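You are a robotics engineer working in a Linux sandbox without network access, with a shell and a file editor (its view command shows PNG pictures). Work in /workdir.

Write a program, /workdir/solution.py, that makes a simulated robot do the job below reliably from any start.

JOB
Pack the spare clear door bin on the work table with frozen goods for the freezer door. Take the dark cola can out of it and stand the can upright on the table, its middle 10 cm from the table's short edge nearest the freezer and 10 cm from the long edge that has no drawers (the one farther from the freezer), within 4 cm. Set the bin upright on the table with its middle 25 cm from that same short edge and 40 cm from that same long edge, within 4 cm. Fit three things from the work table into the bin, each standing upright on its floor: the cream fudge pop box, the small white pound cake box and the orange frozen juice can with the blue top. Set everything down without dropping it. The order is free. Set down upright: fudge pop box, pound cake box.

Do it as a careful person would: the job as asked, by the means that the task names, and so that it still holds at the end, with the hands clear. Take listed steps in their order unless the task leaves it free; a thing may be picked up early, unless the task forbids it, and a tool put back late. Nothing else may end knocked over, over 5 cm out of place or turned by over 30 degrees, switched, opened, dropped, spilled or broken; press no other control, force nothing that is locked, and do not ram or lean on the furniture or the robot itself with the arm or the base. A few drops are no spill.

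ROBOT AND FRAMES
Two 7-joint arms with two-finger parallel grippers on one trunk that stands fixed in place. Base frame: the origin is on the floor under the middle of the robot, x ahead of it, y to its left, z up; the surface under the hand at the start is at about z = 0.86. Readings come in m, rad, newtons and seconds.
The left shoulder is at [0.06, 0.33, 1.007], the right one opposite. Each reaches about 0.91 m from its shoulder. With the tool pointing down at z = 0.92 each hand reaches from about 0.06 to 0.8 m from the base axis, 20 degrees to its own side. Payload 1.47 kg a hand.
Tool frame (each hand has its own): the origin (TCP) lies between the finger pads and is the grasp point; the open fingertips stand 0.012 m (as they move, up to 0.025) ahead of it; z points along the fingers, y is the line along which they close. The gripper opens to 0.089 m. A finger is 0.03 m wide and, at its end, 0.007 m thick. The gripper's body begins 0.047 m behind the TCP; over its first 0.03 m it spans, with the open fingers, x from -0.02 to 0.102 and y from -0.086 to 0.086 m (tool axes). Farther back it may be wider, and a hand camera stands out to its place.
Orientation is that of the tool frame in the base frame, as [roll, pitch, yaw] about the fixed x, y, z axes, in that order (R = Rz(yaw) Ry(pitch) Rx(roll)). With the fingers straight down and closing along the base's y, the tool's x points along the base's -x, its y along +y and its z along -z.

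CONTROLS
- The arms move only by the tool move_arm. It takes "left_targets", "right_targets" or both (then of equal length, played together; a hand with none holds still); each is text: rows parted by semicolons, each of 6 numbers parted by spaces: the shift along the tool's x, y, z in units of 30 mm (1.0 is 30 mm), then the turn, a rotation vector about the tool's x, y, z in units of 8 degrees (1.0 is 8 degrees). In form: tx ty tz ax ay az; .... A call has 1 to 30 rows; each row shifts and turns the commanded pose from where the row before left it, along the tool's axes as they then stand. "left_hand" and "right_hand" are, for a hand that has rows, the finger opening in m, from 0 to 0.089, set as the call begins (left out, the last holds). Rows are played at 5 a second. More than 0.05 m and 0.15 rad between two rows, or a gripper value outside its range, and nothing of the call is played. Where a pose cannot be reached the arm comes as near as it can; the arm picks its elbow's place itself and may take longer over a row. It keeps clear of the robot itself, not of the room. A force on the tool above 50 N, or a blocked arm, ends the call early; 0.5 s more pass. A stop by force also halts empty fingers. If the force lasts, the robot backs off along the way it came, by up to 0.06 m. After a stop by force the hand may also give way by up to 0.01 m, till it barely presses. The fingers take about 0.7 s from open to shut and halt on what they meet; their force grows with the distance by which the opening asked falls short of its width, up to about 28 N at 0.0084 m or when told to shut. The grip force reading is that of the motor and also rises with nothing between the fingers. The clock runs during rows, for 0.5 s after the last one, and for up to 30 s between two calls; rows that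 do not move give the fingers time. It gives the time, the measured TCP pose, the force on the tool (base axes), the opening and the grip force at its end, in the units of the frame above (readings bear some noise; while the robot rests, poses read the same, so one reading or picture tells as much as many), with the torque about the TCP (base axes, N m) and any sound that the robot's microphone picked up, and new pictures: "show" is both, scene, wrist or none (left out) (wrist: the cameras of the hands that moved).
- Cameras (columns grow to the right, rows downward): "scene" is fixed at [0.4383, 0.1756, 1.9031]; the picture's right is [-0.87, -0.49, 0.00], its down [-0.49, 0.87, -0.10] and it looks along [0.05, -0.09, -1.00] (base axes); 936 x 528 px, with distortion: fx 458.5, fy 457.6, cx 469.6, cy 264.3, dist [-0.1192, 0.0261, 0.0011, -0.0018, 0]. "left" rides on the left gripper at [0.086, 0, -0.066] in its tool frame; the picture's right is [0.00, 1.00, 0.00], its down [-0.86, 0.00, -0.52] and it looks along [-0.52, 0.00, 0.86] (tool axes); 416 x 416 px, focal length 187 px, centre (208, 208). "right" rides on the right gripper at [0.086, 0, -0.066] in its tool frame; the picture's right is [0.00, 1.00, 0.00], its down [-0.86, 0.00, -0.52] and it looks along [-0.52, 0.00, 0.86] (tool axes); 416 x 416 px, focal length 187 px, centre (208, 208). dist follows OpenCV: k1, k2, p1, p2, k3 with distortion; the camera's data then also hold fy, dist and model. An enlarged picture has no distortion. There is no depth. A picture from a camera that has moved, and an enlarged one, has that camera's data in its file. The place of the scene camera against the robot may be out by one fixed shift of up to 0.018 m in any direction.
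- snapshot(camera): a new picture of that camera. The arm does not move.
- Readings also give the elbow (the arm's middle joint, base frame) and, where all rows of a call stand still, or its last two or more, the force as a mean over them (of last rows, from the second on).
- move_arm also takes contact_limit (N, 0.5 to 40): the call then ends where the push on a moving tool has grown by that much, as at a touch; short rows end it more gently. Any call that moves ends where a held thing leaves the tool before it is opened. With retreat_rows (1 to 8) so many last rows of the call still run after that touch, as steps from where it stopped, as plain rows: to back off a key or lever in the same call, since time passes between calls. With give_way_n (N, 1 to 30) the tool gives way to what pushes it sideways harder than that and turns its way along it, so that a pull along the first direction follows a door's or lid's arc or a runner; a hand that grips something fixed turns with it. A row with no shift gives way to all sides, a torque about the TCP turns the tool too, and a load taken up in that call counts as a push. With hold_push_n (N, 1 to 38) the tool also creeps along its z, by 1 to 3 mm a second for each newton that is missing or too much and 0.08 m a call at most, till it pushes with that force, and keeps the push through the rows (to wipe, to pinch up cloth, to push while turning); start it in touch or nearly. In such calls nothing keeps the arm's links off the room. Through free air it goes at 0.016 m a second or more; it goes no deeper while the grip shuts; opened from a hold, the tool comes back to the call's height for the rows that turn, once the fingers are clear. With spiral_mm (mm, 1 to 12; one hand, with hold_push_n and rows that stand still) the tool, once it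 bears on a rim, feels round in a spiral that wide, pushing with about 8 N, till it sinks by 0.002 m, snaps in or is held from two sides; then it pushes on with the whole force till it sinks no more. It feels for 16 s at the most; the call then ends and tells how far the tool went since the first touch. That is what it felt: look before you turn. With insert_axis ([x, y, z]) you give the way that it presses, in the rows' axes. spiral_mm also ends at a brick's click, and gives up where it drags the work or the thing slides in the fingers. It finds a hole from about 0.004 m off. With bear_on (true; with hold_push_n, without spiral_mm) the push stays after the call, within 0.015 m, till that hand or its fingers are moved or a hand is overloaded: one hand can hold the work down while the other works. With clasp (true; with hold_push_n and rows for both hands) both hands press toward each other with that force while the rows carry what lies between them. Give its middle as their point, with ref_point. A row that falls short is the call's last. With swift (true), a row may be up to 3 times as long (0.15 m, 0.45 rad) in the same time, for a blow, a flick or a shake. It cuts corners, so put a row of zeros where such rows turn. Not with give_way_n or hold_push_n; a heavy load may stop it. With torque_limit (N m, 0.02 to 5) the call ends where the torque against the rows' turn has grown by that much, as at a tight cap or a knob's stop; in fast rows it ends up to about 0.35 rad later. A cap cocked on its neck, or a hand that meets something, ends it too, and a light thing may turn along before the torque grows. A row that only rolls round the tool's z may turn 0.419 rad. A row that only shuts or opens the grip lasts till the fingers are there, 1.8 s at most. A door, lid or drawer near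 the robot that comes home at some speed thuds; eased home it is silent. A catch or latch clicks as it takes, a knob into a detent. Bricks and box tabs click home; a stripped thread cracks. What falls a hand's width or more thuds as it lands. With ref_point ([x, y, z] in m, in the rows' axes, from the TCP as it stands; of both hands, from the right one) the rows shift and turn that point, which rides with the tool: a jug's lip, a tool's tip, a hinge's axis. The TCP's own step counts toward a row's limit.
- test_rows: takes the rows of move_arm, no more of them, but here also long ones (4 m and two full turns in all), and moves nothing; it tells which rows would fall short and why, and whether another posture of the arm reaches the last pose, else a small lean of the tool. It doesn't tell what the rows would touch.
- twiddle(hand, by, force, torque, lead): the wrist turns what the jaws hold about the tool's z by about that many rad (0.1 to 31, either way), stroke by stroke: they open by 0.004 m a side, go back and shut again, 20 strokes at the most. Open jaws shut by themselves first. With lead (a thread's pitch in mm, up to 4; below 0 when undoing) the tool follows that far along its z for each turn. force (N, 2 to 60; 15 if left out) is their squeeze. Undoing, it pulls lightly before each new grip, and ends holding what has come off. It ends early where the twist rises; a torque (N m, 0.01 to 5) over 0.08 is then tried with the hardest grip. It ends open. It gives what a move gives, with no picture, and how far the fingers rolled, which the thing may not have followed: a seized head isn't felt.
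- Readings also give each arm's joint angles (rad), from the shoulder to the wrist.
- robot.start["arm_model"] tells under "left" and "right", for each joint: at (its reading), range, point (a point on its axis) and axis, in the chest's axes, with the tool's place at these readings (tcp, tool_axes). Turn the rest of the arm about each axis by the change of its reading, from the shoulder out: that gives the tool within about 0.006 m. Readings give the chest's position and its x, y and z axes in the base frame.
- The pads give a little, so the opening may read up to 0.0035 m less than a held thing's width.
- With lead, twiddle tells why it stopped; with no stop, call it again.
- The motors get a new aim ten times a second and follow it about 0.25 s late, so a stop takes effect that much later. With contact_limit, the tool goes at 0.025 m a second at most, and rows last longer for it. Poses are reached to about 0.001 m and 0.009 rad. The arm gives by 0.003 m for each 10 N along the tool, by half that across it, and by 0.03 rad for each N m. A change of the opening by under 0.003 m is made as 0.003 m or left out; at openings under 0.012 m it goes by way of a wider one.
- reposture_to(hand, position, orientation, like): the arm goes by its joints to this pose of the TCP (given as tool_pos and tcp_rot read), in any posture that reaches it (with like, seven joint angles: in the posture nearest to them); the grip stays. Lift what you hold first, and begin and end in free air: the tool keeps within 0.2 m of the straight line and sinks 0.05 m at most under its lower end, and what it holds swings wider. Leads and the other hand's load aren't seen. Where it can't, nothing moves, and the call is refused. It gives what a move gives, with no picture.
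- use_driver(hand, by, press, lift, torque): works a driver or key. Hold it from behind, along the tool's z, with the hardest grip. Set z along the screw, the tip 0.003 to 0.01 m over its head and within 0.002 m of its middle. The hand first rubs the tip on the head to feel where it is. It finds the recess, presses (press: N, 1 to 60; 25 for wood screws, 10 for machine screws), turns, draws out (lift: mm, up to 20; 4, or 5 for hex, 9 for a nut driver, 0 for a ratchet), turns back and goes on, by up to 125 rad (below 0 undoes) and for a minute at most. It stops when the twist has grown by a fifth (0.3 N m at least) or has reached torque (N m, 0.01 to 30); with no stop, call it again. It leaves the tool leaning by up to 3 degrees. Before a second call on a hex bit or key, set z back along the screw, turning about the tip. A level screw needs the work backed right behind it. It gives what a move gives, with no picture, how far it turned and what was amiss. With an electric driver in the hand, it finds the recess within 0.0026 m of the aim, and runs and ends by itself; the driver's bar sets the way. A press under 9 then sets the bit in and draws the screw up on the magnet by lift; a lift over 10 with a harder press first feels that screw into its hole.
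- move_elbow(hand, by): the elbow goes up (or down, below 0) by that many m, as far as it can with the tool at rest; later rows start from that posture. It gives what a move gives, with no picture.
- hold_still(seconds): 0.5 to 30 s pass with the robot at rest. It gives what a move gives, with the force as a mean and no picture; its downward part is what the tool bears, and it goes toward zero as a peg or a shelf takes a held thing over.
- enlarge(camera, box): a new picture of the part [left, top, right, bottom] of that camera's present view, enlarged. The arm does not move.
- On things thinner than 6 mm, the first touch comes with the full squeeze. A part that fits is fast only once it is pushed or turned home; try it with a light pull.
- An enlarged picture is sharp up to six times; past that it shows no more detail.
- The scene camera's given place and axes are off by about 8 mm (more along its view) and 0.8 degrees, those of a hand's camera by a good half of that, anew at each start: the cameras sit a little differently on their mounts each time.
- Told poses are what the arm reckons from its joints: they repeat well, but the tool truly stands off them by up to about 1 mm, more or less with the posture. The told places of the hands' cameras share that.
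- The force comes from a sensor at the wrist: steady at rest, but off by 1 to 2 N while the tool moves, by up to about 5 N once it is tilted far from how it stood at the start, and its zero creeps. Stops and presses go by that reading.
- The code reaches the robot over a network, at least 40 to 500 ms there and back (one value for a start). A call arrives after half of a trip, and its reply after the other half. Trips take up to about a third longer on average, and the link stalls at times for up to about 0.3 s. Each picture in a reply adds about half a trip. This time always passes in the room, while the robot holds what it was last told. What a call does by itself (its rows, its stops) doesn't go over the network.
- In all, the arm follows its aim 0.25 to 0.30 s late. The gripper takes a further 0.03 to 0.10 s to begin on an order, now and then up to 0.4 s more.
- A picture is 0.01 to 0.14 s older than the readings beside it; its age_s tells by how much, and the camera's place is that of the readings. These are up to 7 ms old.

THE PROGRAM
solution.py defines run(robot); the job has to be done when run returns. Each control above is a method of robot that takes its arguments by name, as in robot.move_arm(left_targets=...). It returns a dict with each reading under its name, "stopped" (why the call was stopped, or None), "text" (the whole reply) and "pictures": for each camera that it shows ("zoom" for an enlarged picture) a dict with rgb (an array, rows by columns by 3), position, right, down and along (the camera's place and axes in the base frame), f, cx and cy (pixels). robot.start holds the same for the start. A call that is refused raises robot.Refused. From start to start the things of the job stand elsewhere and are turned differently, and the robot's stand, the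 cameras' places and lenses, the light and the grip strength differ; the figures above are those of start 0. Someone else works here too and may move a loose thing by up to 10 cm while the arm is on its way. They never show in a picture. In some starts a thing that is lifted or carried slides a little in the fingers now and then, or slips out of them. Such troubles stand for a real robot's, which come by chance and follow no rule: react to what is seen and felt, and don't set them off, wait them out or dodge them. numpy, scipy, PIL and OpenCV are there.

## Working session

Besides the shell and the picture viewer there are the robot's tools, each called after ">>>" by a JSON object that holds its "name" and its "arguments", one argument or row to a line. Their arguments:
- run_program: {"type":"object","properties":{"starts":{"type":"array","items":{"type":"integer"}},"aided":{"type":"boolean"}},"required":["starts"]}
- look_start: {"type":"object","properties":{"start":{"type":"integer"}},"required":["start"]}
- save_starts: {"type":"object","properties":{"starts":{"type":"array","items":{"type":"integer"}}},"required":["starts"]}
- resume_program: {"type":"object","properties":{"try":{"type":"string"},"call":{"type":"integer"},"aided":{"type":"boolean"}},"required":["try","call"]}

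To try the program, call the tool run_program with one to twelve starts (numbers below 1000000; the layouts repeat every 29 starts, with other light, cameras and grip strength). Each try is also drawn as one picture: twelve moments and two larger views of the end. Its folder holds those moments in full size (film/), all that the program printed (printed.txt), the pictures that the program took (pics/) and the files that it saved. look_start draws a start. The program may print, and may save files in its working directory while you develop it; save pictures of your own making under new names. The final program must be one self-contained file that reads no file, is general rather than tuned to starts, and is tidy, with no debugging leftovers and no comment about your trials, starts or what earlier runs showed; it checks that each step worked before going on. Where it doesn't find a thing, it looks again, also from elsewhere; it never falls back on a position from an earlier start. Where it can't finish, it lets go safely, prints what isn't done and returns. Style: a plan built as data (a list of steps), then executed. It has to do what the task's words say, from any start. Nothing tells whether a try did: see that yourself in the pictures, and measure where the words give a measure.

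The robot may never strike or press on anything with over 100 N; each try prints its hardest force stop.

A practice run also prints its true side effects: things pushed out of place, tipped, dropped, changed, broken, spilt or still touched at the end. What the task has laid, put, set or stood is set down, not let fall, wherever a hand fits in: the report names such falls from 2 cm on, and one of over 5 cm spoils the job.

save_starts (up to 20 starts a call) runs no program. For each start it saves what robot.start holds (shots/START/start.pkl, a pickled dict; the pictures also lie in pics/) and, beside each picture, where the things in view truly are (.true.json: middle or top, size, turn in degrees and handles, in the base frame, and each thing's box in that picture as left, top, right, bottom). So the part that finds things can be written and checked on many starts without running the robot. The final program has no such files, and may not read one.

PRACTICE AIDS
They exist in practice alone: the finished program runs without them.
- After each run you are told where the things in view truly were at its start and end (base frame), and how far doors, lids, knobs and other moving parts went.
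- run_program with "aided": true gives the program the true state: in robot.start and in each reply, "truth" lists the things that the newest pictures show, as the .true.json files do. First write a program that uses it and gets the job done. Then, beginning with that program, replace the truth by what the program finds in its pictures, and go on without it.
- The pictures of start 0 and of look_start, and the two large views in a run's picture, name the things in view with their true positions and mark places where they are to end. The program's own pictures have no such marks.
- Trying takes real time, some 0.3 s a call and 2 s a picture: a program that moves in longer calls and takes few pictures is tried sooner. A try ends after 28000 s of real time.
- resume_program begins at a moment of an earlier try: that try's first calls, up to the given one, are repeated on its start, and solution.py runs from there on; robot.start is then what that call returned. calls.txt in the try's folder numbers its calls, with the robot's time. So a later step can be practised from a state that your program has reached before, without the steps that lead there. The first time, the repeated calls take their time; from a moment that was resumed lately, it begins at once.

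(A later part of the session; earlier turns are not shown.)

View /tmp/show.png

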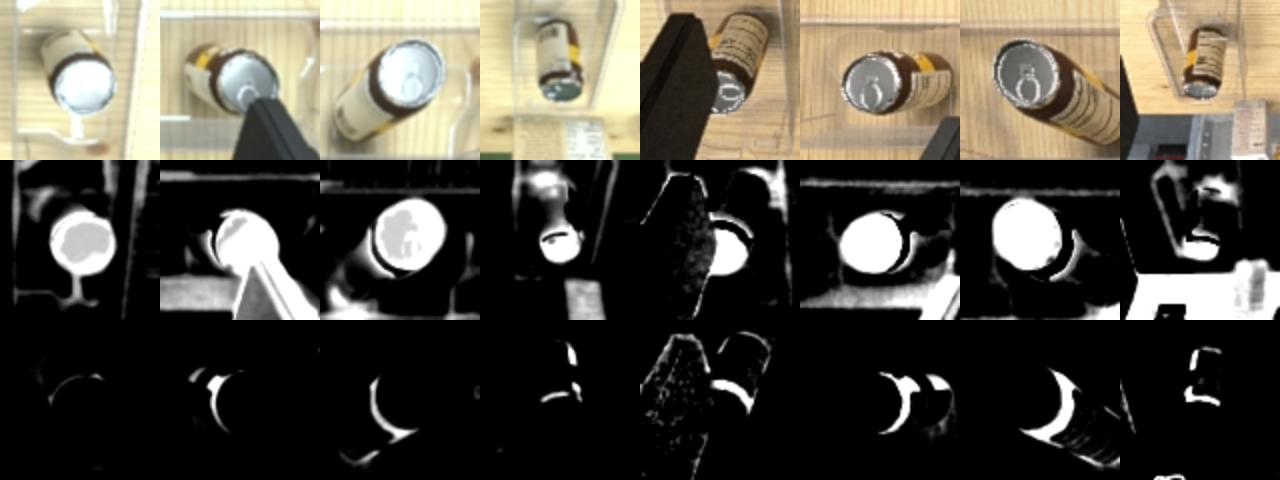

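```bash
cd /workdir && wc -l src/*.py && cat build.sh && cat src/10_head.py src/20_arm.py
```

```text
  125 src/10_head.py
  176 src/20_arm.py
  340 src/30_shapes.py
  302 src/40_vision.py
   22 src/45_eye.py
  171 src/50_bench.py
  161 src/60_plan.py
  266 src/70_work.py
  134 src/80_job.py
 1697 total
#!/bin/sh
cd /workdir
if [ "$1" = dev ]; then cat src/*.py dev/hook.py dev/hook2.py > solution.py; else cat src/*.py > solution.py; fi
python -c "import ast;ast.parse(open('solution.py').read())" && wc -l solution.py
"""Pack the freezer's spare door bin.

The hand cameras are calibrated on the grain of the table top, the things are
found by fitting their shapes to the pictures, and the steps of PLAN are
carried out one by one, each checked by sight and touch before the next.

A thing's place is a 4 x 4 frame.  A hand's pose is (x, y, z, yaw, tilt): the
fingers close along a level line, turned by yaw, and lean about it by tilt.
"""
from collections import Counter
from contextlib import suppress
from dataclasses import dataclass, field, replace
from functools import lru_cache
from itertools import chain, combinations, islice, product

import cv2
import numpy as np
from scipy import ndimage
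from scipy.optimize import least_squares
from scipy.spatial.transform import Rotation

PI = np.pi
UP = np.array([0.0, 0.0, 1.0])


class Setback(Exception):
    """A step went wrong in a way that a fresh attempt may mend."""


class Loosened(Setback):
    """A move was cut short because the load seemed to leave the fingers."""


class NoWay(Setback):
    """No hand can move a thing as it now lies."""


# ------------------------------------------------------------------ geometry

def turn(vector):
    """The rotation matrix of a rotation vector."""
    return cv2.Rodrigues(np.array(vector, float))[0]


def frame(position=(0, 0, 0), axes=np.eye(3)):
    result = np.eye(4)
    result[:3, :3], result[:3, 3] = axes, position
    return result


def outward(place, points):
    """Points given in a frame, seen from outside it."""
    return points @ place[:3, :3].T + place[:3, 3]


def inward(place, points):
    """Points seen from within a frame."""
    return (points - place[:3, 3]) @ place[:3, :3]


def wrap(angle, period=2 * PI):
    return (angle + period / 2) % period - period / 2


def heading(vector):
    return np.arctan2(vector[..., 1], vector[..., 0])


def unit(vectors):
    return vectors / np.maximum(np.linalg.norm(vectors, axis=-1, keepdims=True), 1e-9)


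def turned(place, vector):
    """A frame, turned where it stands by a rotation vector."""
    return frame(place[:3, 3], turn(vector) @ place[:3, :3])


def levelled(place, up):
    """A frame, turned the least so that a direction in it points straight up."""
    for _ in range(3):
        place = turned(place, np.cross(place[:3, :3] @ up, UP))
    return place


def lattice(*ranges):
    """All combinations of the values given for each coordinate."""
    return np.stack(np.meshgrid(*ranges, indexing='ij'), -1)


def tool_axes(poses):
    """The tool's axes, as columns, for one hand pose or many."""
    yaw, tilt = poses[..., 3], poses[..., 4]
    cy, sy, ct, st = np.cos(yaw), np.sin(yaw), np.cos(tilt), np.sin(tilt)
    return np.stack([np.stack([-cy * ct, -sy * ct, -st], -1),
                     np.stack([-sy, cy, 0 * yaw], -1),
                     np.stack([cy * st, sy * st, -ct], -1)], -1)


def tool_frame(pose):
    return frame(pose[:3], tool_axes(pose))


def hand_pose(tool):
    """The hand pose nearest to a tool frame."""
    return np.r_[tool[:3, 3], heading(tool[:3, 1]) - PI / 2,
                 np.arctan2(-tool[2, 0], -tool[2, 2])]


def raised(pose, by):
    return pose + np.array([0, 0, by, 0, 0])


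def backed(pose, by):
    """A pose drawn back along the fingers."""
    return pose - np.r_[by * tool_axes(pose)[:, 2], 0, 0]


def trace(waypoints, step=0.02, swing=0.12):
    """Poses at short intervals along straight legs."""
    poses = [waypoints[0]]
    for a, b in zip(waypoints, waypoints[1:]):
        count = max(np.linalg.norm((b - a)[:3]) / step, np.linalg.norm((b - a)[3:]) / swing)
        poses.extend(np.linspace(a, b, int(count) + 2)[1:])
    return np.array(poses)


# ---------------------------------------------------------------------- arms

OPEN = 0.089
RELEASE = 0.009
FINGER_STEP = 0.00305


class Arm:
    """One arm: its readings, its reach and its moves."""

    def __init__(self, robot, side, clearance):
        """clearance tells how far points are from what the forearm has to keep off."""
        self.robot, self.side, self.clearance, self.reply = robot, side, clearance, robot.start
        model = robot.start['arm_model'][side]
        chest = np.array(robot.start['chest position'])
        self.rest_angles, self.limits = np.array(model['at']), np.array(model['range'])
        self.points, self.axes = np.array(model['point']) + chest, unit(np.array(model['axis']))
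        self.rest_tool = frame(np.array(model['tcp']) + chest, np.array(model['tool_axes']).T)
        self.shoulder = self.points[0]
        self.sense = np.sign(self.axes[0, 2])
        self.outside = np.sign(self.shoulder[1])
        self.aim = self.tool

    def reading(self, name):
        return np.array(self.reply[f'{self.side}_{name}'], float)

    @property
    def tool(self):
        axes = Rotation.from_euler('xyz', self.reading('tcp_rot')).as_matrix()
        return frame(self.reading('tool_pos'), axes)

    @property
    def pose(self):
        return self.unwound(hand_pose(self.aim))

    @property
    def opening(self):
        return float(self.reading('gripper_width'))

    def unwound(self, pose):
        """The same pose or poses, with the yaw counted as the last joint can reach it."""
        pose, middle = pose.copy(), heading(pose[..., :3] - self.shoulder) + PI
        pose[..., 3] = middle + wrap(pose[..., 3] - middle)
        return pose

    def chain(self, angles):
        """Tool places and axes, joint points and joint axes for rows of joint angles."""
        axes, shift = np.tile(np.eye(3), (len(angles), 1, 1)), np.zeros((len(angles), 3))
        points, lines = [], []
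        for point, line, by in zip(self.points, self.axes, (angles - self.rest_angles).T):
            points.append(axes @ point + shift)
            lines.append(axes @ line)
            axes = axes @ Rotation.from_rotvec(by[:, None] * line).as_matrix()
            shift = points[-1] - axes @ point
        return (axes @ self.rest_tool[:3, 3] + shift, axes @ self.rest_tool[:3, :3],
                np.stack(points, 1), np.stack(lines, 1))

    def postures(self, poses):
        """Elbow-up joint angles for hand poses, and the room (rad) that each posture has.

        The room ends at the joints' limits, at a straight elbow or wrist, and
        where the forearm comes close to something.
        """
        bearing = heading(poses[:, :3] - self.shoulder)
        angles = np.tile([0, 0, 0, 1.5, 0, 1.4, 0], (len(poses), 1))
        angles[:, 0] = self.sense * bearing
        angles[:, 6] = -self.sense * (poses[:, 3] - bearing - PI)
        wanted = tool_axes(poses)
        for _ in range(25):
            place, axes, points, lines = self.chain(angles)
            twist = Rotation.from_matrix(wanted @ axes.transpose(0, 2, 1)).as_rotvec()
            error = np.concatenate([poses[:, :3] - place, 0.3 * twist], 1)
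            if np.abs(error).max() < 2e-4:
                break
            rates = np.concatenate([np.cross(lines, place[:, None] - points), 0.3 * lines], 2)
            rates[:, 2] = 0
            damped = rates.transpose(0, 2, 1) @ rates + 2e-4 * np.eye(6)
            change = (rates @ np.linalg.solve(damped, error[..., None]))[..., 0]
            angles += change / np.maximum(1, np.abs(change).max(1, keepdims=True) / 0.4)
        forearm = np.linspace(points[:, 3], points[:, 5], 6)
        rooms = [np.minimum(angles - self.limits[:, 0], self.limits[:, 1] - angles).min(1) - 0.15,
                 angles[:, 3] - 0.7, abs(angles[:, 5]) - 0.15, 5 * (self.clearance(forearm).min(0) - 0.115)]
        return angles, np.where(np.abs(error).max(1) < 1e-3, np.min(rooms, 0), -1)

    def reaches(self, waypoints):
        return self.postures(trace(waypoints, 0.06, 0.4))[1].min() > 0

    def strain(self, pose):
        """How awkward a pose is: far out, leaning, or with the wrist wound far round."""
        out = pose[:3] - self.shoulder
        return np.hypot(*out[:2]) + 0.7 * abs(pose[4]) + 0.02 * (pose[3] - heading(out) - PI) ** 2

    def joints(self, pose):
        return self.chain(self.postures(pose[None])[0])[2][0]

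    def outline(self, pose):
        """Convex solids round the hand and the forearm in a pose."""
        forearm = np.vstack([joint + ring(0.07, 0) for joint in self.joints(pose)])
        return [outward(tool_frame(pose), gripper_points(OPEN)), forearm]

    def call(self, control, **arguments):
        self.reply = getattr(self.robot, control)(**arguments)
        return self.reply['stopped']

    def play(self, frames, opening=None, **options):
        """Lead the tool through frames; tell why it was stopped, if it was."""
        if opening is not None:
            options[f'{self.side}_hand'] = float(np.clip(opening, 0, OPEN))
        for first in range(0, len(frames), 30):
            rows = []
            for goal in frames[first:first + 30]:
                move = np.linalg.inv(self.aim) @ goal
                spin = Rotation.from_matrix(move[:3, :3]).as_rotvec(degrees=True)
                rows.append(' '.join(f'{v:.5f}' for v in np.r_[move[:3, 3] / 0.03, spin / 8]))
                self.aim = goal
            stopped = self.call('move_arm', **{f'{self.side}_targets': '; '.join(rows)}, **options)
            if stopped or np.linalg.norm(self.tool[:3, 3] - self.aim[:3, 3]) > 0.008:
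                self.aim = self.tool
                return stopped or 'the arm fell short'
        return None

    def glide(self, waypoints, step=0.04, **options):
        """Follow straight legs, easing into and out of each."""
        frames, a = [], self.pose
        for b in waypoints:
            rows = max(np.linalg.norm((b - a)[:3]) / step, np.linalg.norm((b - a)[3:]) / 0.13)
            speed = np.r_[0.4, np.ones(max(0, int(np.ceil(rows - 0.8)))), 0.4]
            frames += [tool_frame(a + (b - a) * s) for s in np.cumsum(speed) / speed.sum()]
            a = b
        return self.play(frames, **options)

    def go(self, *waypoints, **options):
        """Move through free air, and leave the elbow up."""
        stopped = self.glide(waypoints, **options)
        if np.linalg.norm(self.reading('elbow') - self.joints(self.pose)[3]) > 0.05:
            self.raise_elbow()
        if stopped:
            raise (Loosened if 'left the tool' in stopped else Setback)(f'{self.side} arm: {stopped}')

    def feel_to(self, pose, force, step=0.004):
        """Creep toward a pose; tell whether something stopped the tool."""
        frames = [tool_frame(p) for p in trace([self.pose, pose], step, 0.03)[1:]]
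        return self.play(frames, contact_limit=force) is not None

    def set_fingers(self, opening):
        self.play([self.aim], opening)

    def squeeze(self, openings):
        """Shut the fingers step by step, so that they never strike, and give them time to settle."""
        for opening in (*openings, None):
            self.set_fingers(opening)

    def settled_grip_force(self, readings=5):
        forces = []
        for seconds in [2] + readings * [0.5]:
            self.call('hold_still', seconds=seconds)
            forces.append(self.reading('grip_force'))
        return np.mean(forces)

    def holds(self, width):
        return max(width - 0.02, 0.0012) < self.opening < width + 0.005 and self.reading('grip_force') > 1.5

    def raise_elbow(self):
        self.call('move_elbow', hand=self.side, by=0.2)

    def swing_to(self, pose):
        """Go by the joints into the elbow-up posture of a pose."""
        angles = self.postures(pose[None])[0][0]
        orientation = Rotation.from_matrix(tool_axes(pose)).as_euler('xyz')
        stopped = self.call('reposture_to', hand=self.side, position=pose[:3].tolist(),
                            orientation=orientation.tolist(), like=angles.tolist())
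        self.aim = self.tool if stopped else tool_frame(pose)
        if stopped:
            raise Setback(f'{self.side} arm: {stopped}')
```

```bash
cd /workdir && cat src/30_shapes.py src/40_vision.py
```

```text
# -------------------------------------------------------------------- shapes

def block(low, high):
    """The corners of an axis-aligned block."""
    return np.array(list(product(*zip(low, high))), float)


def ring(radius, z, count=24):
    angles = np.arange(count) * 2 * PI / count
    return np.c_[radius * np.cos(angles), radius * np.sin(angles), np.full(count, z)]


def box_distance(points, half):
    beyond = np.abs(points) - half
    return np.linalg.norm(np.maximum(beyond, 0), axis=-1) + np.minimum(beyond.max(-1), 0)


def cut_up(segments, length=0.02):
    """Long segments as several short ones."""
    pieces = []
    for a, b in segments:
        ends = np.linspace(a, b, int(np.linalg.norm(b - a) / length) + 2)
        pieces += zip(ends, ends[1:])
    return np.array(pieces).reshape(-1, 2, 3)


def finger_reach(opening):
    """How far the fingertips stand ahead of the grasp point."""
    return 0.025 - 0.013 * (opening / OPEN) ** 3


def finger_blocks(opening):
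    """The fingers and their links as (low, high) blocks in the tool frame."""
    pad, tip, knee = opening / 2, finger_reach(opening), 0.058 + 0.32 * opening
    finger = [((-0.015, pad, tip - 0.012), (0.015, pad + 0.007, tip)),
              ((-0.015, pad, tip - 0.045), (0.015, pad + 0.013, tip - 0.012)),
              ((-0.012, pad, tip - 0.066), (0.012, pad + 0.032, tip - 0.045)),
              ((-0.010, pad + 0.015, tip - 0.095), (0.010, knee, tip - 0.066))]
    mirrored = [((a[0], -b[1], a[2]), (b[0], -a[1], b[2])) for a, b in finger]
    return finger + mirrored


def block_skin(low, high, pitch):
    """Points all over the surface of a block."""
    counts = np.ceil((np.subtract(high, low)) / pitch).astype(int) + 1
    points = lattice(*map(np.linspace, low, high, counts)).reshape(-1, 3)
    return points[((points == low) | (points == high)).any(1)]


# The gripper's body, its camera with the bracket, and the wrist, in the tool frame.
HAND_BLOCKS = [((-0.025, -0.052, -0.09), (0.025, 0.052, -0.046)), ((0.078, -0.014, -0.1), (0.112, 0.014, -0.063)),
               ((-0.06, -0.018, -0.125), (0.078, 0.018, -0.088)), ((-0.045, -0.05, -0.27), (0.045, 0.05, -0.125))]
HAND_BULK = np.vstack([block_skin(*part, pitch) for part, pitch in zip(HAND_BLOCKS, (0.014, 0.02, 0.025, 0.04))])


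@lru_cache
def gripper_points(opening):
    fingers = [block_skin(low, high, 0.012) for low, high in finger_blocks(opening)]
    return np.vstack(fingers + [HAND_BULK])


ALL_YAWS = np.arange(16) * PI / 8
TILTS = np.array([0, 0.2, -0.2, 0.35, -0.35, 0.5, -0.5, 0.65, -0.65, 0.8, -0.8, 0.95, -0.95])
DEPTHS = (0.036, 0.028, 0.019, 0.01, 0.002)
STANDING = np.eye(3)
ON_SIDE = turn([0, PI / 2, 0])
ON_FACE = turn([0, 0, PI / 2]) @ turn([PI / 2, 0, 0])


@dataclass
class Patch:
    """How a level part of a thing looks from above: a cue, weighted over the part's area."""
    cue: str
    height: float
    region: callable
    weight: float


def oblong(half_x, half_y, middle_x=0.0):
    return lambda x, y: (abs(x - middle_x) < half_x) & (abs(y) < half_y)


def border(half_x, half_y, width=0.012):
    inner, outer = oblong(half_x, half_y), oblong(half_x + width, half_y + width)
    return lambda x, y: outer(x, y) & ~inner(x, y)


def annulus(inner, outer):
    return lambda x, y: (np.hypot(x, y) >= inner) & (np.hypot(x, y) < outer)


@dataclass(eq=False)
class Thing:
    """A solid with its frame at its middle and z toward its top."""
    name: str
    size: tuple
    place: np.ndarray = field(default=None, init=False)
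    least_support = 0.45
    sure_force = None  # the grip force that holds a soft thing; None if it bears a full squeeze
    symmetry = None  # the turn about z after which it looks the same; None if it is round

    @property
    def half(self):
        return np.array(self.size) / 2

    @property
    def upright(self):
        return self.place[2, 2] > 0.97

    @property
    def resting_side(self):
        return self.side_up(self.place)

    def side_up(self, place):
        """The direction in its frame that will point up when it has settled from a given place."""
        up = place[2, :3]
        if self.symmetry is None and abs(up[2]) < 0.7:
            return unit(up * [1, 1, 0])
        return np.sign(up) * (abs(up) == abs(up).max())

    def rest_height(self, up):
        """How high the frame lies over what the thing rests on, with that direction in it up."""
        return -(self.corners @ up).min()

    def distance(self, points):
        """Signed distance to the surface, for points in the thing's frame."""
        return box_distance(points, self.half)

    def twins(self):
        """The turns that leave its shape as it is."""
        return [turn(angle * UP) for angle in np.arange(0, 2 * PI - 0.01, self.symmetry or PI / 90)]

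    def move_to(self, place):
        """Take a new place: of those that look alike, the one that is turned least."""
        if self.place is not None:
            twins = [place @ frame(axes=twin) for twin in self.twins()]
            place = max(twins, key=lambda twin: (twin * self.place)[:3, :3].sum())
        self.place = place

    def bites(self, width, firmness):
        """The openings to ask, one after the other, of fingers that meet it at a given width."""
        return [max(width + 0.005, 0.013), 0.0]

    def pinched(self, tool, opening):
        """Its shape between the fingers."""
        return self

    def solids(self):
        """Convex parts that together fill the thing where it now is."""
        return [outward(self.place, self.corners)]

    def grips(self, up):
        """Hand poses from which the thing can be turned that way up, each with the width met and a cost."""
        toward = unit(UP + self.place[:3, :3] @ up)
        top = (outward(self.place, self.corners) @ toward).max() - self.place[:3, 3] @ toward
        for (yaw, width, cost), tilt in product(self.pinches(), TILTS):
            poses = [np.r_[self.place[:3, 3] + max(top - depth, 0) * toward, yaw, tilt] for depth in DEPTHS]
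            for pose, depth in zip(poses, DEPTHS):
                bulk = inward(self.place, outward(tool_frame(pose), HAND_BULK))
                if self.distance(bulk).min() > 0.009:
                    yield pose, width, cost + 20 * max(0.028 - depth, 0) + 3 * abs(depth - 0.028)

    def edges(self, view, place):
        """The outline and the borders of the faces in sight, as short segments."""
        eye = inward(place, view.position)
        pixels = view.project(outward(place, self.corners)).astype(np.float32)
        loops = [cv2.convexHull(pixels, returnPoints=False)[:, 0]]
        loops += [face for face, normal in self.faces
                  if unit(eye - self.corners[face].mean(0)) @ normal > 0.15]
        pairs = {tuple(sorted(pair)) for loop in loops for pair in zip(loop, np.roll(loop, 1))}
        return cut_up(self.corners[np.array(sorted(pairs))]), None


class Carton(Thing):
    symmetry = PI

    def __init__(self, name, size, give, sure_force):
        """give: the share of its width by which a gentle grip squeezes it."""
        super().__init__(name, size)
        self.give, self.sure_force = give, sure_force
        self.corners = block(-self.half, self.half)
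        loops = ([0, 1, 3, 2], [4, 5, 7, 6], [0, 1, 5, 4], [2, 3, 7, 6], [0, 2, 6, 4], [1, 3, 7, 5])
        self.faces = [(loop, unit(self.corners[loop].mean(0))) for loop in loops]
        self.skin = block_skin(-self.half, self.half, 0.018)

    def twins(self):
        return [STANDING] + [turn(PI * axis) for axis in np.eye(3)]

    def bites(self, width, firmness):
        return np.arange(width * (1 - self.give * firmness) - 0.001, width + 0.004, FINGER_STEP)[::-1]

    def pinched(self, tool, opening):
        size = np.array(self.size)
        size[np.abs(tool[:3, 1] @ self.place[:3, :3]).argmax()] = opening + 0.0005
        return Carton(self.name, size, self.give, self.sure_force)

    def pinches(self):
        """The yaws at which the fingers can close on two faces, each with the width met and a cost.

        A soft thing is safer between the faces that are farther apart.
        """
        for axis, width in zip(self.place[:3, :2].T, self.size):
            if abs(axis[2]) < 0.3 and width < OPEN - 0.01:
                yield from ((heading(axis) + side * PI / 2, width, 0.5 * self.give / width) for side in (1, -1))

    def looks(self):
        """For each way of resting: the axes, the span of yaws that differ, and the patches."""
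        for axes in (STANDING, ON_SIDE, ON_FACE):
            x, y, z = np.abs(axes) @ self.half
            yield axes, PI, [Patch('pale', 2 * z, oblong(x, y), 0.5),
                             Patch('pale', 2 * z, border(x, y), -0.5)]


class Can(Thing):
    def __init__(self, name, profile, standing, lying):
        """profile: (radius, height) from the foot up; standing and lying: its patches."""
        radii, heights = np.array(profile).T
        super().__init__(name, (2 * radii.max(), 2 * radii.max(), heights[-1]))
        self.standing, self.lying = standing, lying
        self.corners = np.vstack([ring(r, z - self.half[2]) for r, z in profile])
        index = np.arange(len(self.corners)).reshape(len(profile), -1)
        self.faces = [(index[0], -UP), (index[-1], UP)]
        self.skin = np.vstack([ring(self.half[0], z * self.half[2]) for z in np.linspace(-1, 1, 6)])

    def pinches(self):
        yaws = ALL_YAWS if self.upright else heading(self.place[:3, 2]) + np.array([0, PI])
        return [(yaw, self.size[0], 0.0) for yaw in yaws]

    def looks(self):
        yield STANDING, 0.05, self.standing
        yield ON_SIDE, 2 * PI, self.lying

    def distance(self, points):
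        flat = np.stack([np.linalg.norm(points[..., :2], axis=-1), points[..., 2]], -1)
        return box_distance(flat, self.half[1:])


class Bin(Thing):
    """The door bin.  Its frame lies under the middle of its floor, x toward the lipped front."""
    FLOOR, BACK_HEIGHT, FRONT_HEIGHT, WALL = 0.003, 0.096, 0.072, 0.0025
    INNER_WALLS = (-0.064, 0.059)
    least_support = 0.3
    symmetry = 2 * PI
    # Half of the wall, from the back round to the front: foot (x, y), rim (x, y, z), lip width.
    HALF_WALL = np.array([(-60.5, 0, -64.3, 0, 96, 0), (-60.5, 102, -64.3, 102, 96, 0),
                          (-57.8, 108, -60.8, 111, 96, 0), (-51, 110.5, -52, 114.5, 96, 0),
                          (-38, 110.5, -38, 114.5, 96, 0), (-10, 110.5, -10, 114, 73, 0),
                          (11, 125.5, 10, 129, 72, 0), (12, 125.5, 11, 129, 72, 16),
                          (40, 125.5, 40, 129, 72, 16), (52, 120.5, 54, 123, 72, 13),
                          (56.5, 109, 59, 109, 72, 9.5), (56.5, 0, 59, 0, 72, 9.5)]) / 1000

    def __init__(self, name):
        super().__init__(name, (0.138, 0.296, 0.096))
        wall = np.vstack([self.HALF_WALL, self.HALF_WALL[-2::-1] * [1, -1, 1, -1, 1, 1]])
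        self.foot = np.c_[wall[:, :2], np.full(len(wall), self.FLOOR)]
        steps = unit(np.diff(self.foot, axis=0))
        along = unit(np.vstack([steps[-1:] + steps[:1], steps[:-1] + steps[1:], steps[-1:] + steps[:1]]))
        out, rim = np.cross(UP, along), wall[:, 2:5]
        self.lines = np.stack([self.foot, self.foot + self.WALL * out - self.FLOOR * UP,
                               rim, rim + (self.WALL + wall[:, 5:]) * out], 1)
        self.pieces = np.stack([cut for a, b in zip(self.lines, self.lines[1:])
                                for ends in [np.linspace(a, b, int(np.linalg.norm(b[0] - a[0]) / 0.02) + 2)]
                                for cut in zip(ends, ends[1:])])
        self.pieces = self.pieces[np.linalg.norm(self.pieces[:, 0, 0] - self.pieces[:, 1, 0], axis=1) > 0.005]
        self.corners = self.lines.reshape(-1, 3)
        self.skin = self.pieces[:, 0, 1::2].reshape(-1, 3)

    def rest_height(self, up):
        return 0.0

    def offset(self, x, y):
        """How far places lie outside the floor's outline."""
        half = self.HALF_WALL[:, :2]
        point = np.stack([x, abs(y)], -1)[..., None, :] - half[:-1]
        leg = np.diff(half, axis=0)
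        share = np.clip((point * leg).sum(-1) / (leg * leg).sum(-1), 0, 1)
        gap = np.linalg.norm(point - share[..., None] * leg, axis=-1).min(-1)
        within = (x > half[0, 0]) & (x < half[-1, 0]) & (abs(y) < np.interp(x, *half[1:-1].T))
        return np.where(within, -gap, gap)

    def looks(self):
        def band(low, high):
            return lambda x, y: (self.offset(x, y) > low) & (self.offset(x, y) < high)

        def lip(x, y):
            return band(0.003, 0.015)(x, y) & (x > 0.012)

        def back(x, y):
            return band(0.001, 0.007)(x, y) & (x < -0.035)
        yield STANDING, 2 * PI, [
            Patch('ridge', 0.012, band(-0.002, 0.004), 0.3), Patch('ridge', 0.04, band(-0.001, 0.005), 0.3),
            Patch('ridge', 0.07, lip, 0.25), Patch('ridge', 0.09, back, 0.15),
            Patch('ridge', 0.04, band(0.025, 0.04), -0.15)]

    def distance(self, points):
        """Distance to the walls, as seen from above."""
        offset = self.offset(points[..., 0], points[..., 1])
        return np.maximum(0.003 - offset, offset - 0.022)

    def solids(self):
        return outward(self.place, self.pieces[:, :, 2:].reshape(-1, 4, 3))

    def grips(self, up):
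        """Pinches of the middle of the back wall, which has no lip."""
        point = outward(self.place, np.array([self.INNER_WALLS[0] - self.WALL / 2, 0, self.BACK_HEIGHT - 0.012]))
        for side, tilt in product((1, -1), TILTS[:5]):
            yield np.r_[point, heading(self.place[:3, 0]) + side * PI / 2, tilt], self.WALL, 0.0

    def edges(self, view, place):
        """Both borders of each piece of wall as it is seen, and the side on which the wall lies."""
        pixels = view.project(outward(place, self.pieces))
        along = unit(pixels[:, 1, 0] - pixels[:, 0, 0])
        across = (pixels.mean(1) * np.c_[-along[:, 1], along[:, 0]][:, None]).sum(-1)
        index = np.arange(len(across))
        segments = [self.pieces[index, :, pick] for pick in (across.argmin(1), across.argmax(1))]
        return np.concatenate(segments), np.repeat([1, -1], len(index))


def make_things():
    return {
        'bin': Bin('door bin'),
        'juice': Can('frozen juice can', [(0.031, 0), (0.032, 0.095), (0.032, 0.111)],
                     [Patch('blue', 0.111, annulus(0, 0.032), 0.6),
                      Patch('blue', 0.111, annulus(0.034, 0.046), -0.4)],
                     [Patch('blue', 0.055, oblong(0.007, 0.024, 0.048), 0.5),
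                      Patch('blue', 0.055, oblong(0.012, 0.024, 0.026), -0.15),
                      Patch('pale', 0.058, oblong(0.028, 0.02, -0.027), 0.3),
                      Patch('bare', 0.031, border(0.058, 0.035), 0.1)]),
        'cola': Can('cola can', [(0.026, 0), (0.0325, 0.008), (0.0325, 0.095), (0.0275, 0.115)],
                    [Patch('metal', 0.113, annulus(0, 0.025), 0.45),
                     Patch('brown', 0.104, annulus(0.028, 0.034), 0.55),
< truncated lines 333-369 >
... cv2.GaussianBlur(self.rgb, (0, 0), 0.7)
        self.wood = self.wood_colour(smooth) if wood is None else wood
        self.colour = smooth / self.wood
        self.cues = self.colour_cues()

    def set_mount(self, mount):
        """mount: how far the camera is shifted and turned from where it is said to be."""
        self.place = self.told @ frame(mount[:3], turn(mount[3:]))
        self.position = self.place[:3, 3]

    def hide_hand(self, tool, opening):
        """Leave out what the other hand may hide."""
        for part in finger_blocks(opening) + HAND_BLOCKS:
            self.paint(self.open_view, outward(tool, block(*part)), 0, margin=1)

    def blank(self, value):
        return np.full(self.rgb.shape[:2], value, np.float32)

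    def wood_colour(self, smooth):
        red, green, blue = smooth[self.open_view > 0].T
        woody = (red > 1.15 * blue) & (red < 2.1 * blue) & (green > 0.75 * red) & (red > green) & (green > 80)
        if woody.sum() < 200:
            return np.array([215, 190, 140], np.float32)
        return np.median([red[woody], green[woody], blue[woody]], axis=1)

    def colour_cues(self):
        """Maps from 0 to 1 that tell how much each pixel looks like each kind of surface."""
        red, green, blue = np.moveaxis(np.log(self.colour), -1, 0)
        haze, cool = 0.82 * blue - green, blue - (red + green) / 2
        capped = np.clip(haze, -0.05, 0.2)
        width = int(self.focal / 14) * 2 + 1
        ridge = capped - cv2.blur(cv2.erode(capped, np.ones((5, 5))), (width, width))
        is_blue = ramp(blue - red, 0.62, 0.82) * ramp(blue, -0.2, 0.05)
        bare = ramp(-cool, -0.17, -0.1) * ramp(cool, -0.3, -0.2) * ramp(green, -0.9, -0.6)
        floor = ramp(cool, 0.25, 0.35) * ramp(-green, 0.1, 0.3) * (1 - is_blue)
        bare *= ramp(-abs(red - green), -0.2, -0.12)
        glare = ramp(cool, 0.25, 0.2) * ramp(cool, 0.0, 0.05) * ramp(green, -0.3, -0.2)
        return {'pale': ramp(cool, 0.04, 0.14) * ramp(green, -0.45, -0.2) * ramp(red - blue, -0.7, -0.55),
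                'blue': is_blue,
                'brown': ramp(-green, 0.45, 0.8) * ramp(red - green, 0.0, 0.12) * ramp(green - red, -0.65, -0.5),
                'metal': ramp(haze, 0.08, 0.18) * ramp(green, -1.5, -1.1) * ramp(red - green, 0.12, 0.02) * (1 - is_blue),
                'bare': bare,
                'ridge': ramp(ridge, 0.0, 0.06) * ramp(-haze, -0.4, -0.3),
                'empty': np.max([bare, glare, floor], axis=0)}

    def project(self, points):
        local = inward(self.place, points)
        return local[..., :2] / np.maximum(local[..., 2:], 1e-3) * self.focal + self.centre

    def on_level(self, pixels, z):
        """Where the rays through pixels meet a level plane."""
        rays = (pixels - self.centre) / self.focal @ self.place[:3, :2].T + self.place[:3, 2]
        return self.position + rays * (z - self.position[2]) / np.minimum(rays[..., 2:], -1e-3)

    def paint(self, image, points, value, margin=0):
        """Fill the outline of a convex solid."""
        hull = cv2.convexHull(np.clip(self.project(points), -5000, 5000).round().astype(np.int32))
        cv2.fillConvexPoly(image, hull, value)
        cv2.polylines(image, [hull], True, value, int(2 * margin) + 1)

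    @staticmethod
    def read(image, pixels):
        """The image at a 2-D array of pixel places; 0 outside it."""
        pixels = np.clip(pixels, -99, 9999).astype(np.float32)
        return cv2.remap(image, pixels[..., 0], pixels[..., 1], cv2.INTER_LINEAR)

    def sees(self, points, blockers=()):
        """Which points lie in the picture, hidden neither by the gripper nor by one of the blockers."""
        seen = self.read(self.open_view, self.project(points)[None])[0] > 0.99
        for thing in blockers:
            eye = inward(thing.place, self.position)
            rays = inward(thing.place, points) - eye + 1e-9
            a, b = (-thing.half - 0.002 - eye) / rays, (thing.half + 0.002 - eye) / rays
            enter, leave = np.minimum(a, b).max(1), np.maximum(a, b).min(1)
            seen &= (enter > leave) | (enter > 1) | (leave < 0)
        return seen


def level_grid(area, z, pitch):
    return lattice(np.arange(*area[0], pitch), np.arange(*area[1], pitch), [z])[:, :, 0]


def level_map(views, cue, grid):
    """What the views say of a cue on a level grid: from -1 (all deny it) to 1 (all show it)."""
    votes, voters = 0, 0.05
    for view in views:
        pixels, rays = view.project(grid), unit(view.position - grid)
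        weight = view.read(view.open_view, pixels) * ramp(rays[..., 2], 0.3, 0.8)
        votes = votes + weight * (2 * view.read(view.cues[cue], pixels) - 1)
        voters = voters + weight
    return (votes / voters).astype(np.float32)


def match_grain(first, second, grid, pitch, reach, half=18):
    """Patches of grain common to two level maps: their places in each, and how sharply they match."""
    (grain_a, whole_a), (grain_b, whole_b) = first, second
    edge, found = half + reach, []
    for i, j in product(*(range(edge, n - edge, 24) for n in grain_a.shape)):
        if not (whole_a[i, j] and whole_b[i, j]):
            continue
        score = cv2.matchTemplate(grain_b[i - edge:i + edge + 1, j - edge:j + edge + 1],
                                  grain_a[i - half:i + half + 1, j - half:j + half + 1],
                                  cv2.TM_CCOEFF_NORMED)
        k, m = np.unravel_index(score[1:-1, 1:-1].argmax(), (2 * reach - 1,) * 2)
        n = score[k:k + 3, m:m + 3].astype(float)
        skew = (n[2, 2] + n[0, 0] - n[0, 2] - n[2, 0]) / 4
        bend = -np.array([[n[2, 1] + n[0, 1] - 2 * n[1, 1], skew], [skew, n[1, 2] + n[1, 0] - 2 * n[1, 1]]])
        sharpness, directions = np.linalg.eigh(bend)
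        if n[1, 1] < 0.6 or n[1, 1] < n.max() or sharpness[0] <= 0:
            continue
        rest = np.linalg.solve(bend, [(n[2, 1] - n[0, 1]) / 2, (n[1, 2] - n[1, 0]) / 2])
        shift = (np.array([k, m]) + 1 - reach + np.clip(rest, -1, 1)) * pitch
        found.append((grid[i, j], grid[i, j] + [*shift, 0],
                      (directions * np.sqrt(sharpness / (1.02 - n[1, 1]))).T * 4 / pitch))
    return [np.array(column) for column in zip(*found)]


def calibrate(views_by_side):
    """The camera mounts under which all views agree on the grain of the table."""
    pitch, spread = 0.0015, np.tile([0.004] * 3 + [0.007] * 3, len(views_by_side))
    views = [view for group in views_by_side.values() for view in group]
    grid = level_grid(SEARCH_AREA, TABLE_Z, pitch)

    def apply(scaled):
        mounts = dict(zip(views_by_side, (scaled * spread).reshape(-1, 6)))
        for side, group in views_by_side.items():
            for view in group:
                view.set_mount(mounts[side])
        return mounts

    def grain(view):
        pixels = view.project(grid)
        shade = view.read(np.log(view.rgb.sum(2)), pixels)
        shade = cv2.GaussianBlur(shade, (0, 0), 0.8) - cv2.GaussianBlur(shade, (0, 0), 4)
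        bare = view.read(cv2.blur(view.cues['bare'], (3, 3)) * view.open_view, pixels) > 0.5
        bare &= unit(view.position - grid)[..., 2] > 0.62
        return np.clip(shade, -0.05, 0.05) * bare, cv2.blur(bare.astype(np.float32), (37, 37)) > 0.96

    def misfit(scaled):
        apply(scaled)
        gaps = [np.einsum('nij,nj->ni', weight, (a.on_level(in_a, TABLE_Z) - b.on_level(in_b, TABLE_Z))[:, :2])
                for a, b, in_a, in_b, weight in matches]
        return np.concatenate([gap.ravel() for gap in gaps] + [scaled / 2])

    scaled = np.zeros(len(spread))
    for reach, tolerances in ((14, (8, 3, 1)), (5, (1,)), (3, (1,))):
        apply(scaled)
        maps, matches = [grain(view) for view in views], []
        for (a, map_a), (b, map_b) in combinations(zip(views, maps), 2):
            found = match_grain(map_a, map_b, grid, pitch, reach)
            if found:
                matches.append((a, b, a.project(found[0]), b.project(found[1]), found[2]))
        for tolerance in tolerances:
            scaled = least_squares(misfit, scaled, loss='cauchy', f_scale=tolerance).x
    return apply(scaled)


def find_edges(view, segments, sides, reach):
    """For segments in space: the picture's normals, and offset (px) and strength of the edges near them."""
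    ends = view.project(segments)
    along = unit(ends[:, 1] - ends[:, 0])
    normals = np.c_[-along[:, 1], along[:, 0]]
    reach = np.clip(reach * view.focal / inward(view.place, segments.mean(1))[:, 2], 1.5, 30)
    offsets = np.arange(-2 * int(reach.max()) - 6, 2 * int(reach.max()) + 7) / 2
    profile = np.mean([view.read(view.colour, (ends[:, 0] * (1 - s) + ends[:, 1] * s)[:, None]
                                 + offsets[:, None] * normals[:, None])
                       for s in np.linspace(0.08, 0.92, 7)], axis=0)
    light = ndimage.uniform_filter1d(profile.mean(2), 17, axis=1)[:, 2:-2, None] + 0.1
    slope = (profile[:, 4:] - profile[:, :-4]) / light @ COLOUR_MIX.T
    if sides is None:
        strength = np.linalg.norm(slope, axis=2)
    else:
        strength = 2 * np.maximum(slope[..., 1] * sides[:, None], 0)
    before, here, after, offsets = strength[:, :-2], strength[:, 1:-1], strength[:, 2:], offsets[3:-3]
    merit = (here >= before) * (here > after) * np.sqrt(np.minimum(here, 0.4))
    merit *= np.exp(-(offsets / reach[:, None]) ** 2) * (abs(offsets) <= reach[:, None] + 1)
    best = np.arange(len(merit)), merit.argmax(1)
    rest = (after - before)[best] / np.maximum(4 * here - 2 * before - 2 * after, 1e-6)[best]
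    return normals, offsets[best[1]] + np.clip(rest, -0.5, 0.5) / 2, here[best] * (merit[best] > 0)


ON_TABLE = np.array([0.01, 0.01, 0, 0, 0, 0.2])
IN_FINGERS = np.array([0.006, 0.0005, 0.006, 0.005, 0.06, 0.005])
VIEW_PLAY = 0.0007


def fit(thing, views, place, freedom=ON_TABLE, axes=np.eye(3), blockers=()):
    """Move a thing's model until its edges lie on those in the views.

    freedom tells how far it may be expected to shift along and turn about the
    axes; each view may also be a little out of place.  Returns the place, the
    share of its edges found, and their number.
    """
    moved = np.zeros(6 + 3 * len(views))
    for reach in (0.008, 0.005, 0.003, 0.002, 0.0015):
        rates, gaps, scales, weights = [], [], [], []
        for view, play, pick in zip(views, moved[6:].reshape(-1, 3), np.eye(len(views))):
            segments, sides = thing.edges(view, place)
            segments = outward(place, segments) + VIEW_PLAY * play
            keep = view.sees(segments[:, 0], blockers) & view.sees(segments[:, 1], blockers)
            keep &= np.linalg.norm(np.diff(view.project(segments), axis=1)[:, 0], axis=1) > 1.5
            if not keep.any():
                continue
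            segments, sides = segments[keep], None if sides is None else sides[keep]
            normals, offsets, strength = find_edges(view, segments, sides, reach)
            middles = segments.mean(1)
            local = inward(view.place, middles)
            pull = np.c_[normals, -(normals * local[:, :2]).sum(1) / local[:, 2]] @ view.place[:3, :3].T
            twist, pixel = np.cross(middles - place[:3, 3], pull), local[:, 2] / view.focal
            rates.append(np.c_[np.c_[pull @ axes, twist @ axes] * freedom, np.kron(pick, pull) * VIEW_PLAY])
            gaps.append(offsets * pixel)
            scales.append(np.hypot(0.5 * pixel, 0.0004))
            weights.append(ramp(strength, 0.04, 0.2))
        if not rates:
            return place, 0.0, 0
        rates, gaps, scales, weights = map(np.concatenate, (rates, gaps, scales, weights))
        step = np.zeros_like(moved)
        for share in (1, 0.5, 0.3):
            slack = np.maximum(share * reach, scales)
            trust = weights / (1 + ((gaps - rates @ step) / slack) ** 2) ** 2 / (2 * scales) ** 2
            step = np.linalg.solve(rates.T * trust @ rates + np.eye(len(step)), rates.T @ (trust * gaps) - moved)
        moved += step
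        shift, spin = (step[:6] * freedom).reshape(2, 3) @ axes.T
        place = turned(frame(shift) @ place, spin)
    found = ramp(weights, 0.1, 0.4) * (abs(gaps - rates @ step) < 1.6 * scales)
    return place, found.mean(), len(found)


def guesses(thing, views, area, vacant, count=3, pitch=0.004):
    """The likeliest resting places of a thing, from its colours as seen from above: (score, place).

    vacant tells at which points of the table the thing may rest.
    """
    reach = int((np.hypot(*np.sort(thing.half)[1:]) + 0.03) / pitch)
    x, y = np.mgrid[-reach:reach + 1, -reach:reach + 1] * pitch
    area, inner = np.add(area, [-reach * pitch, reach * pitch]), (slice(reach, -reach),) * 2
    ground = level_grid(area, TABLE_Z, pitch)[inner]
    allowed, found = vacant(ground), []
    for axes, period, patches in thing.looks():
        maps = [level_map(views, patch.cue, level_grid(area, TABLE_Z + patch.height, pitch))
                for patch in patches]
        masks = [patch.region(x, y).astype(np.float32) for patch in patches]
        yaws, scores = np.arange(0, period - 0.01, PI / 36), []
        for yaw in yaws:
            spin = cv2.getRotationMatrix2D((reach, reach), np.degrees(yaw), 1)
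            kernels = [cv2.warpAffine(mask, spin, mask.shape) for mask in masks]
            scores.append(sum(cv2.filter2D(cue_map, -1, kernel * (patch.weight / kernel.sum()))[inner]
                              for patch, cue_map, kernel in zip(patches, maps, kernels)))
        scores = np.where(allowed, scores, -1)
        for _ in range(count):
            k, i, j = np.unravel_index(scores.argmax(), scores.shape)
            position = ground[i, j] + thing.rest_height(axes[2]) * UP
            found.append((scores[k, i, j], frame(position, turn(yaws[k] * UP) @ axes)))
            alike = abs(wrap(yaws - yaws[k], period)) < 0.3 * period
            scores[alike, max(i - 6, 0):i + 7, max(j - 6, 0):j + 7] = -1
    return [guess for guess in found if guess[0] > 0.05]


def print_on_end(carton, views, end, blockers):
    """How strongly the views show print on an end of a carton (above 0), or show it plain (below 0)."""
    x, y, z = carton.half
    face = lattice(np.arange(0.007 - x, x - 0.006, 0.002), np.arange(0.007 - y, y - 0.006, 0.002), [end * z])
    u, v, _ = face.reshape(-1, 3).T
    smooth = np.c_[np.ones_like(u), u, v, u * u, u * v, v * v]
    face, evidence = outward(carton.place, face.reshape(-1, 3)), 0
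    for view in views:
        sight = view.position - face.mean(0)
        facing = unit(sight) @ carton.place[:3, 2] * end
        if facing > 0.3 and view.sees(face, blockers).all():
            shade = view.read(np.log(view.rgb.mean(2)), view.project(face)[None])[0]
            ink = np.std(shade - smooth @ np.linalg.lstsq(smooth, shade)[0])
            washed_out = np.median(shade) > np.log(250)
            evidence += np.clip(ink - 0.045, 0 if washed_out else -0.03, 0.06) * facing / (sight @ sight)
    return evidence
```

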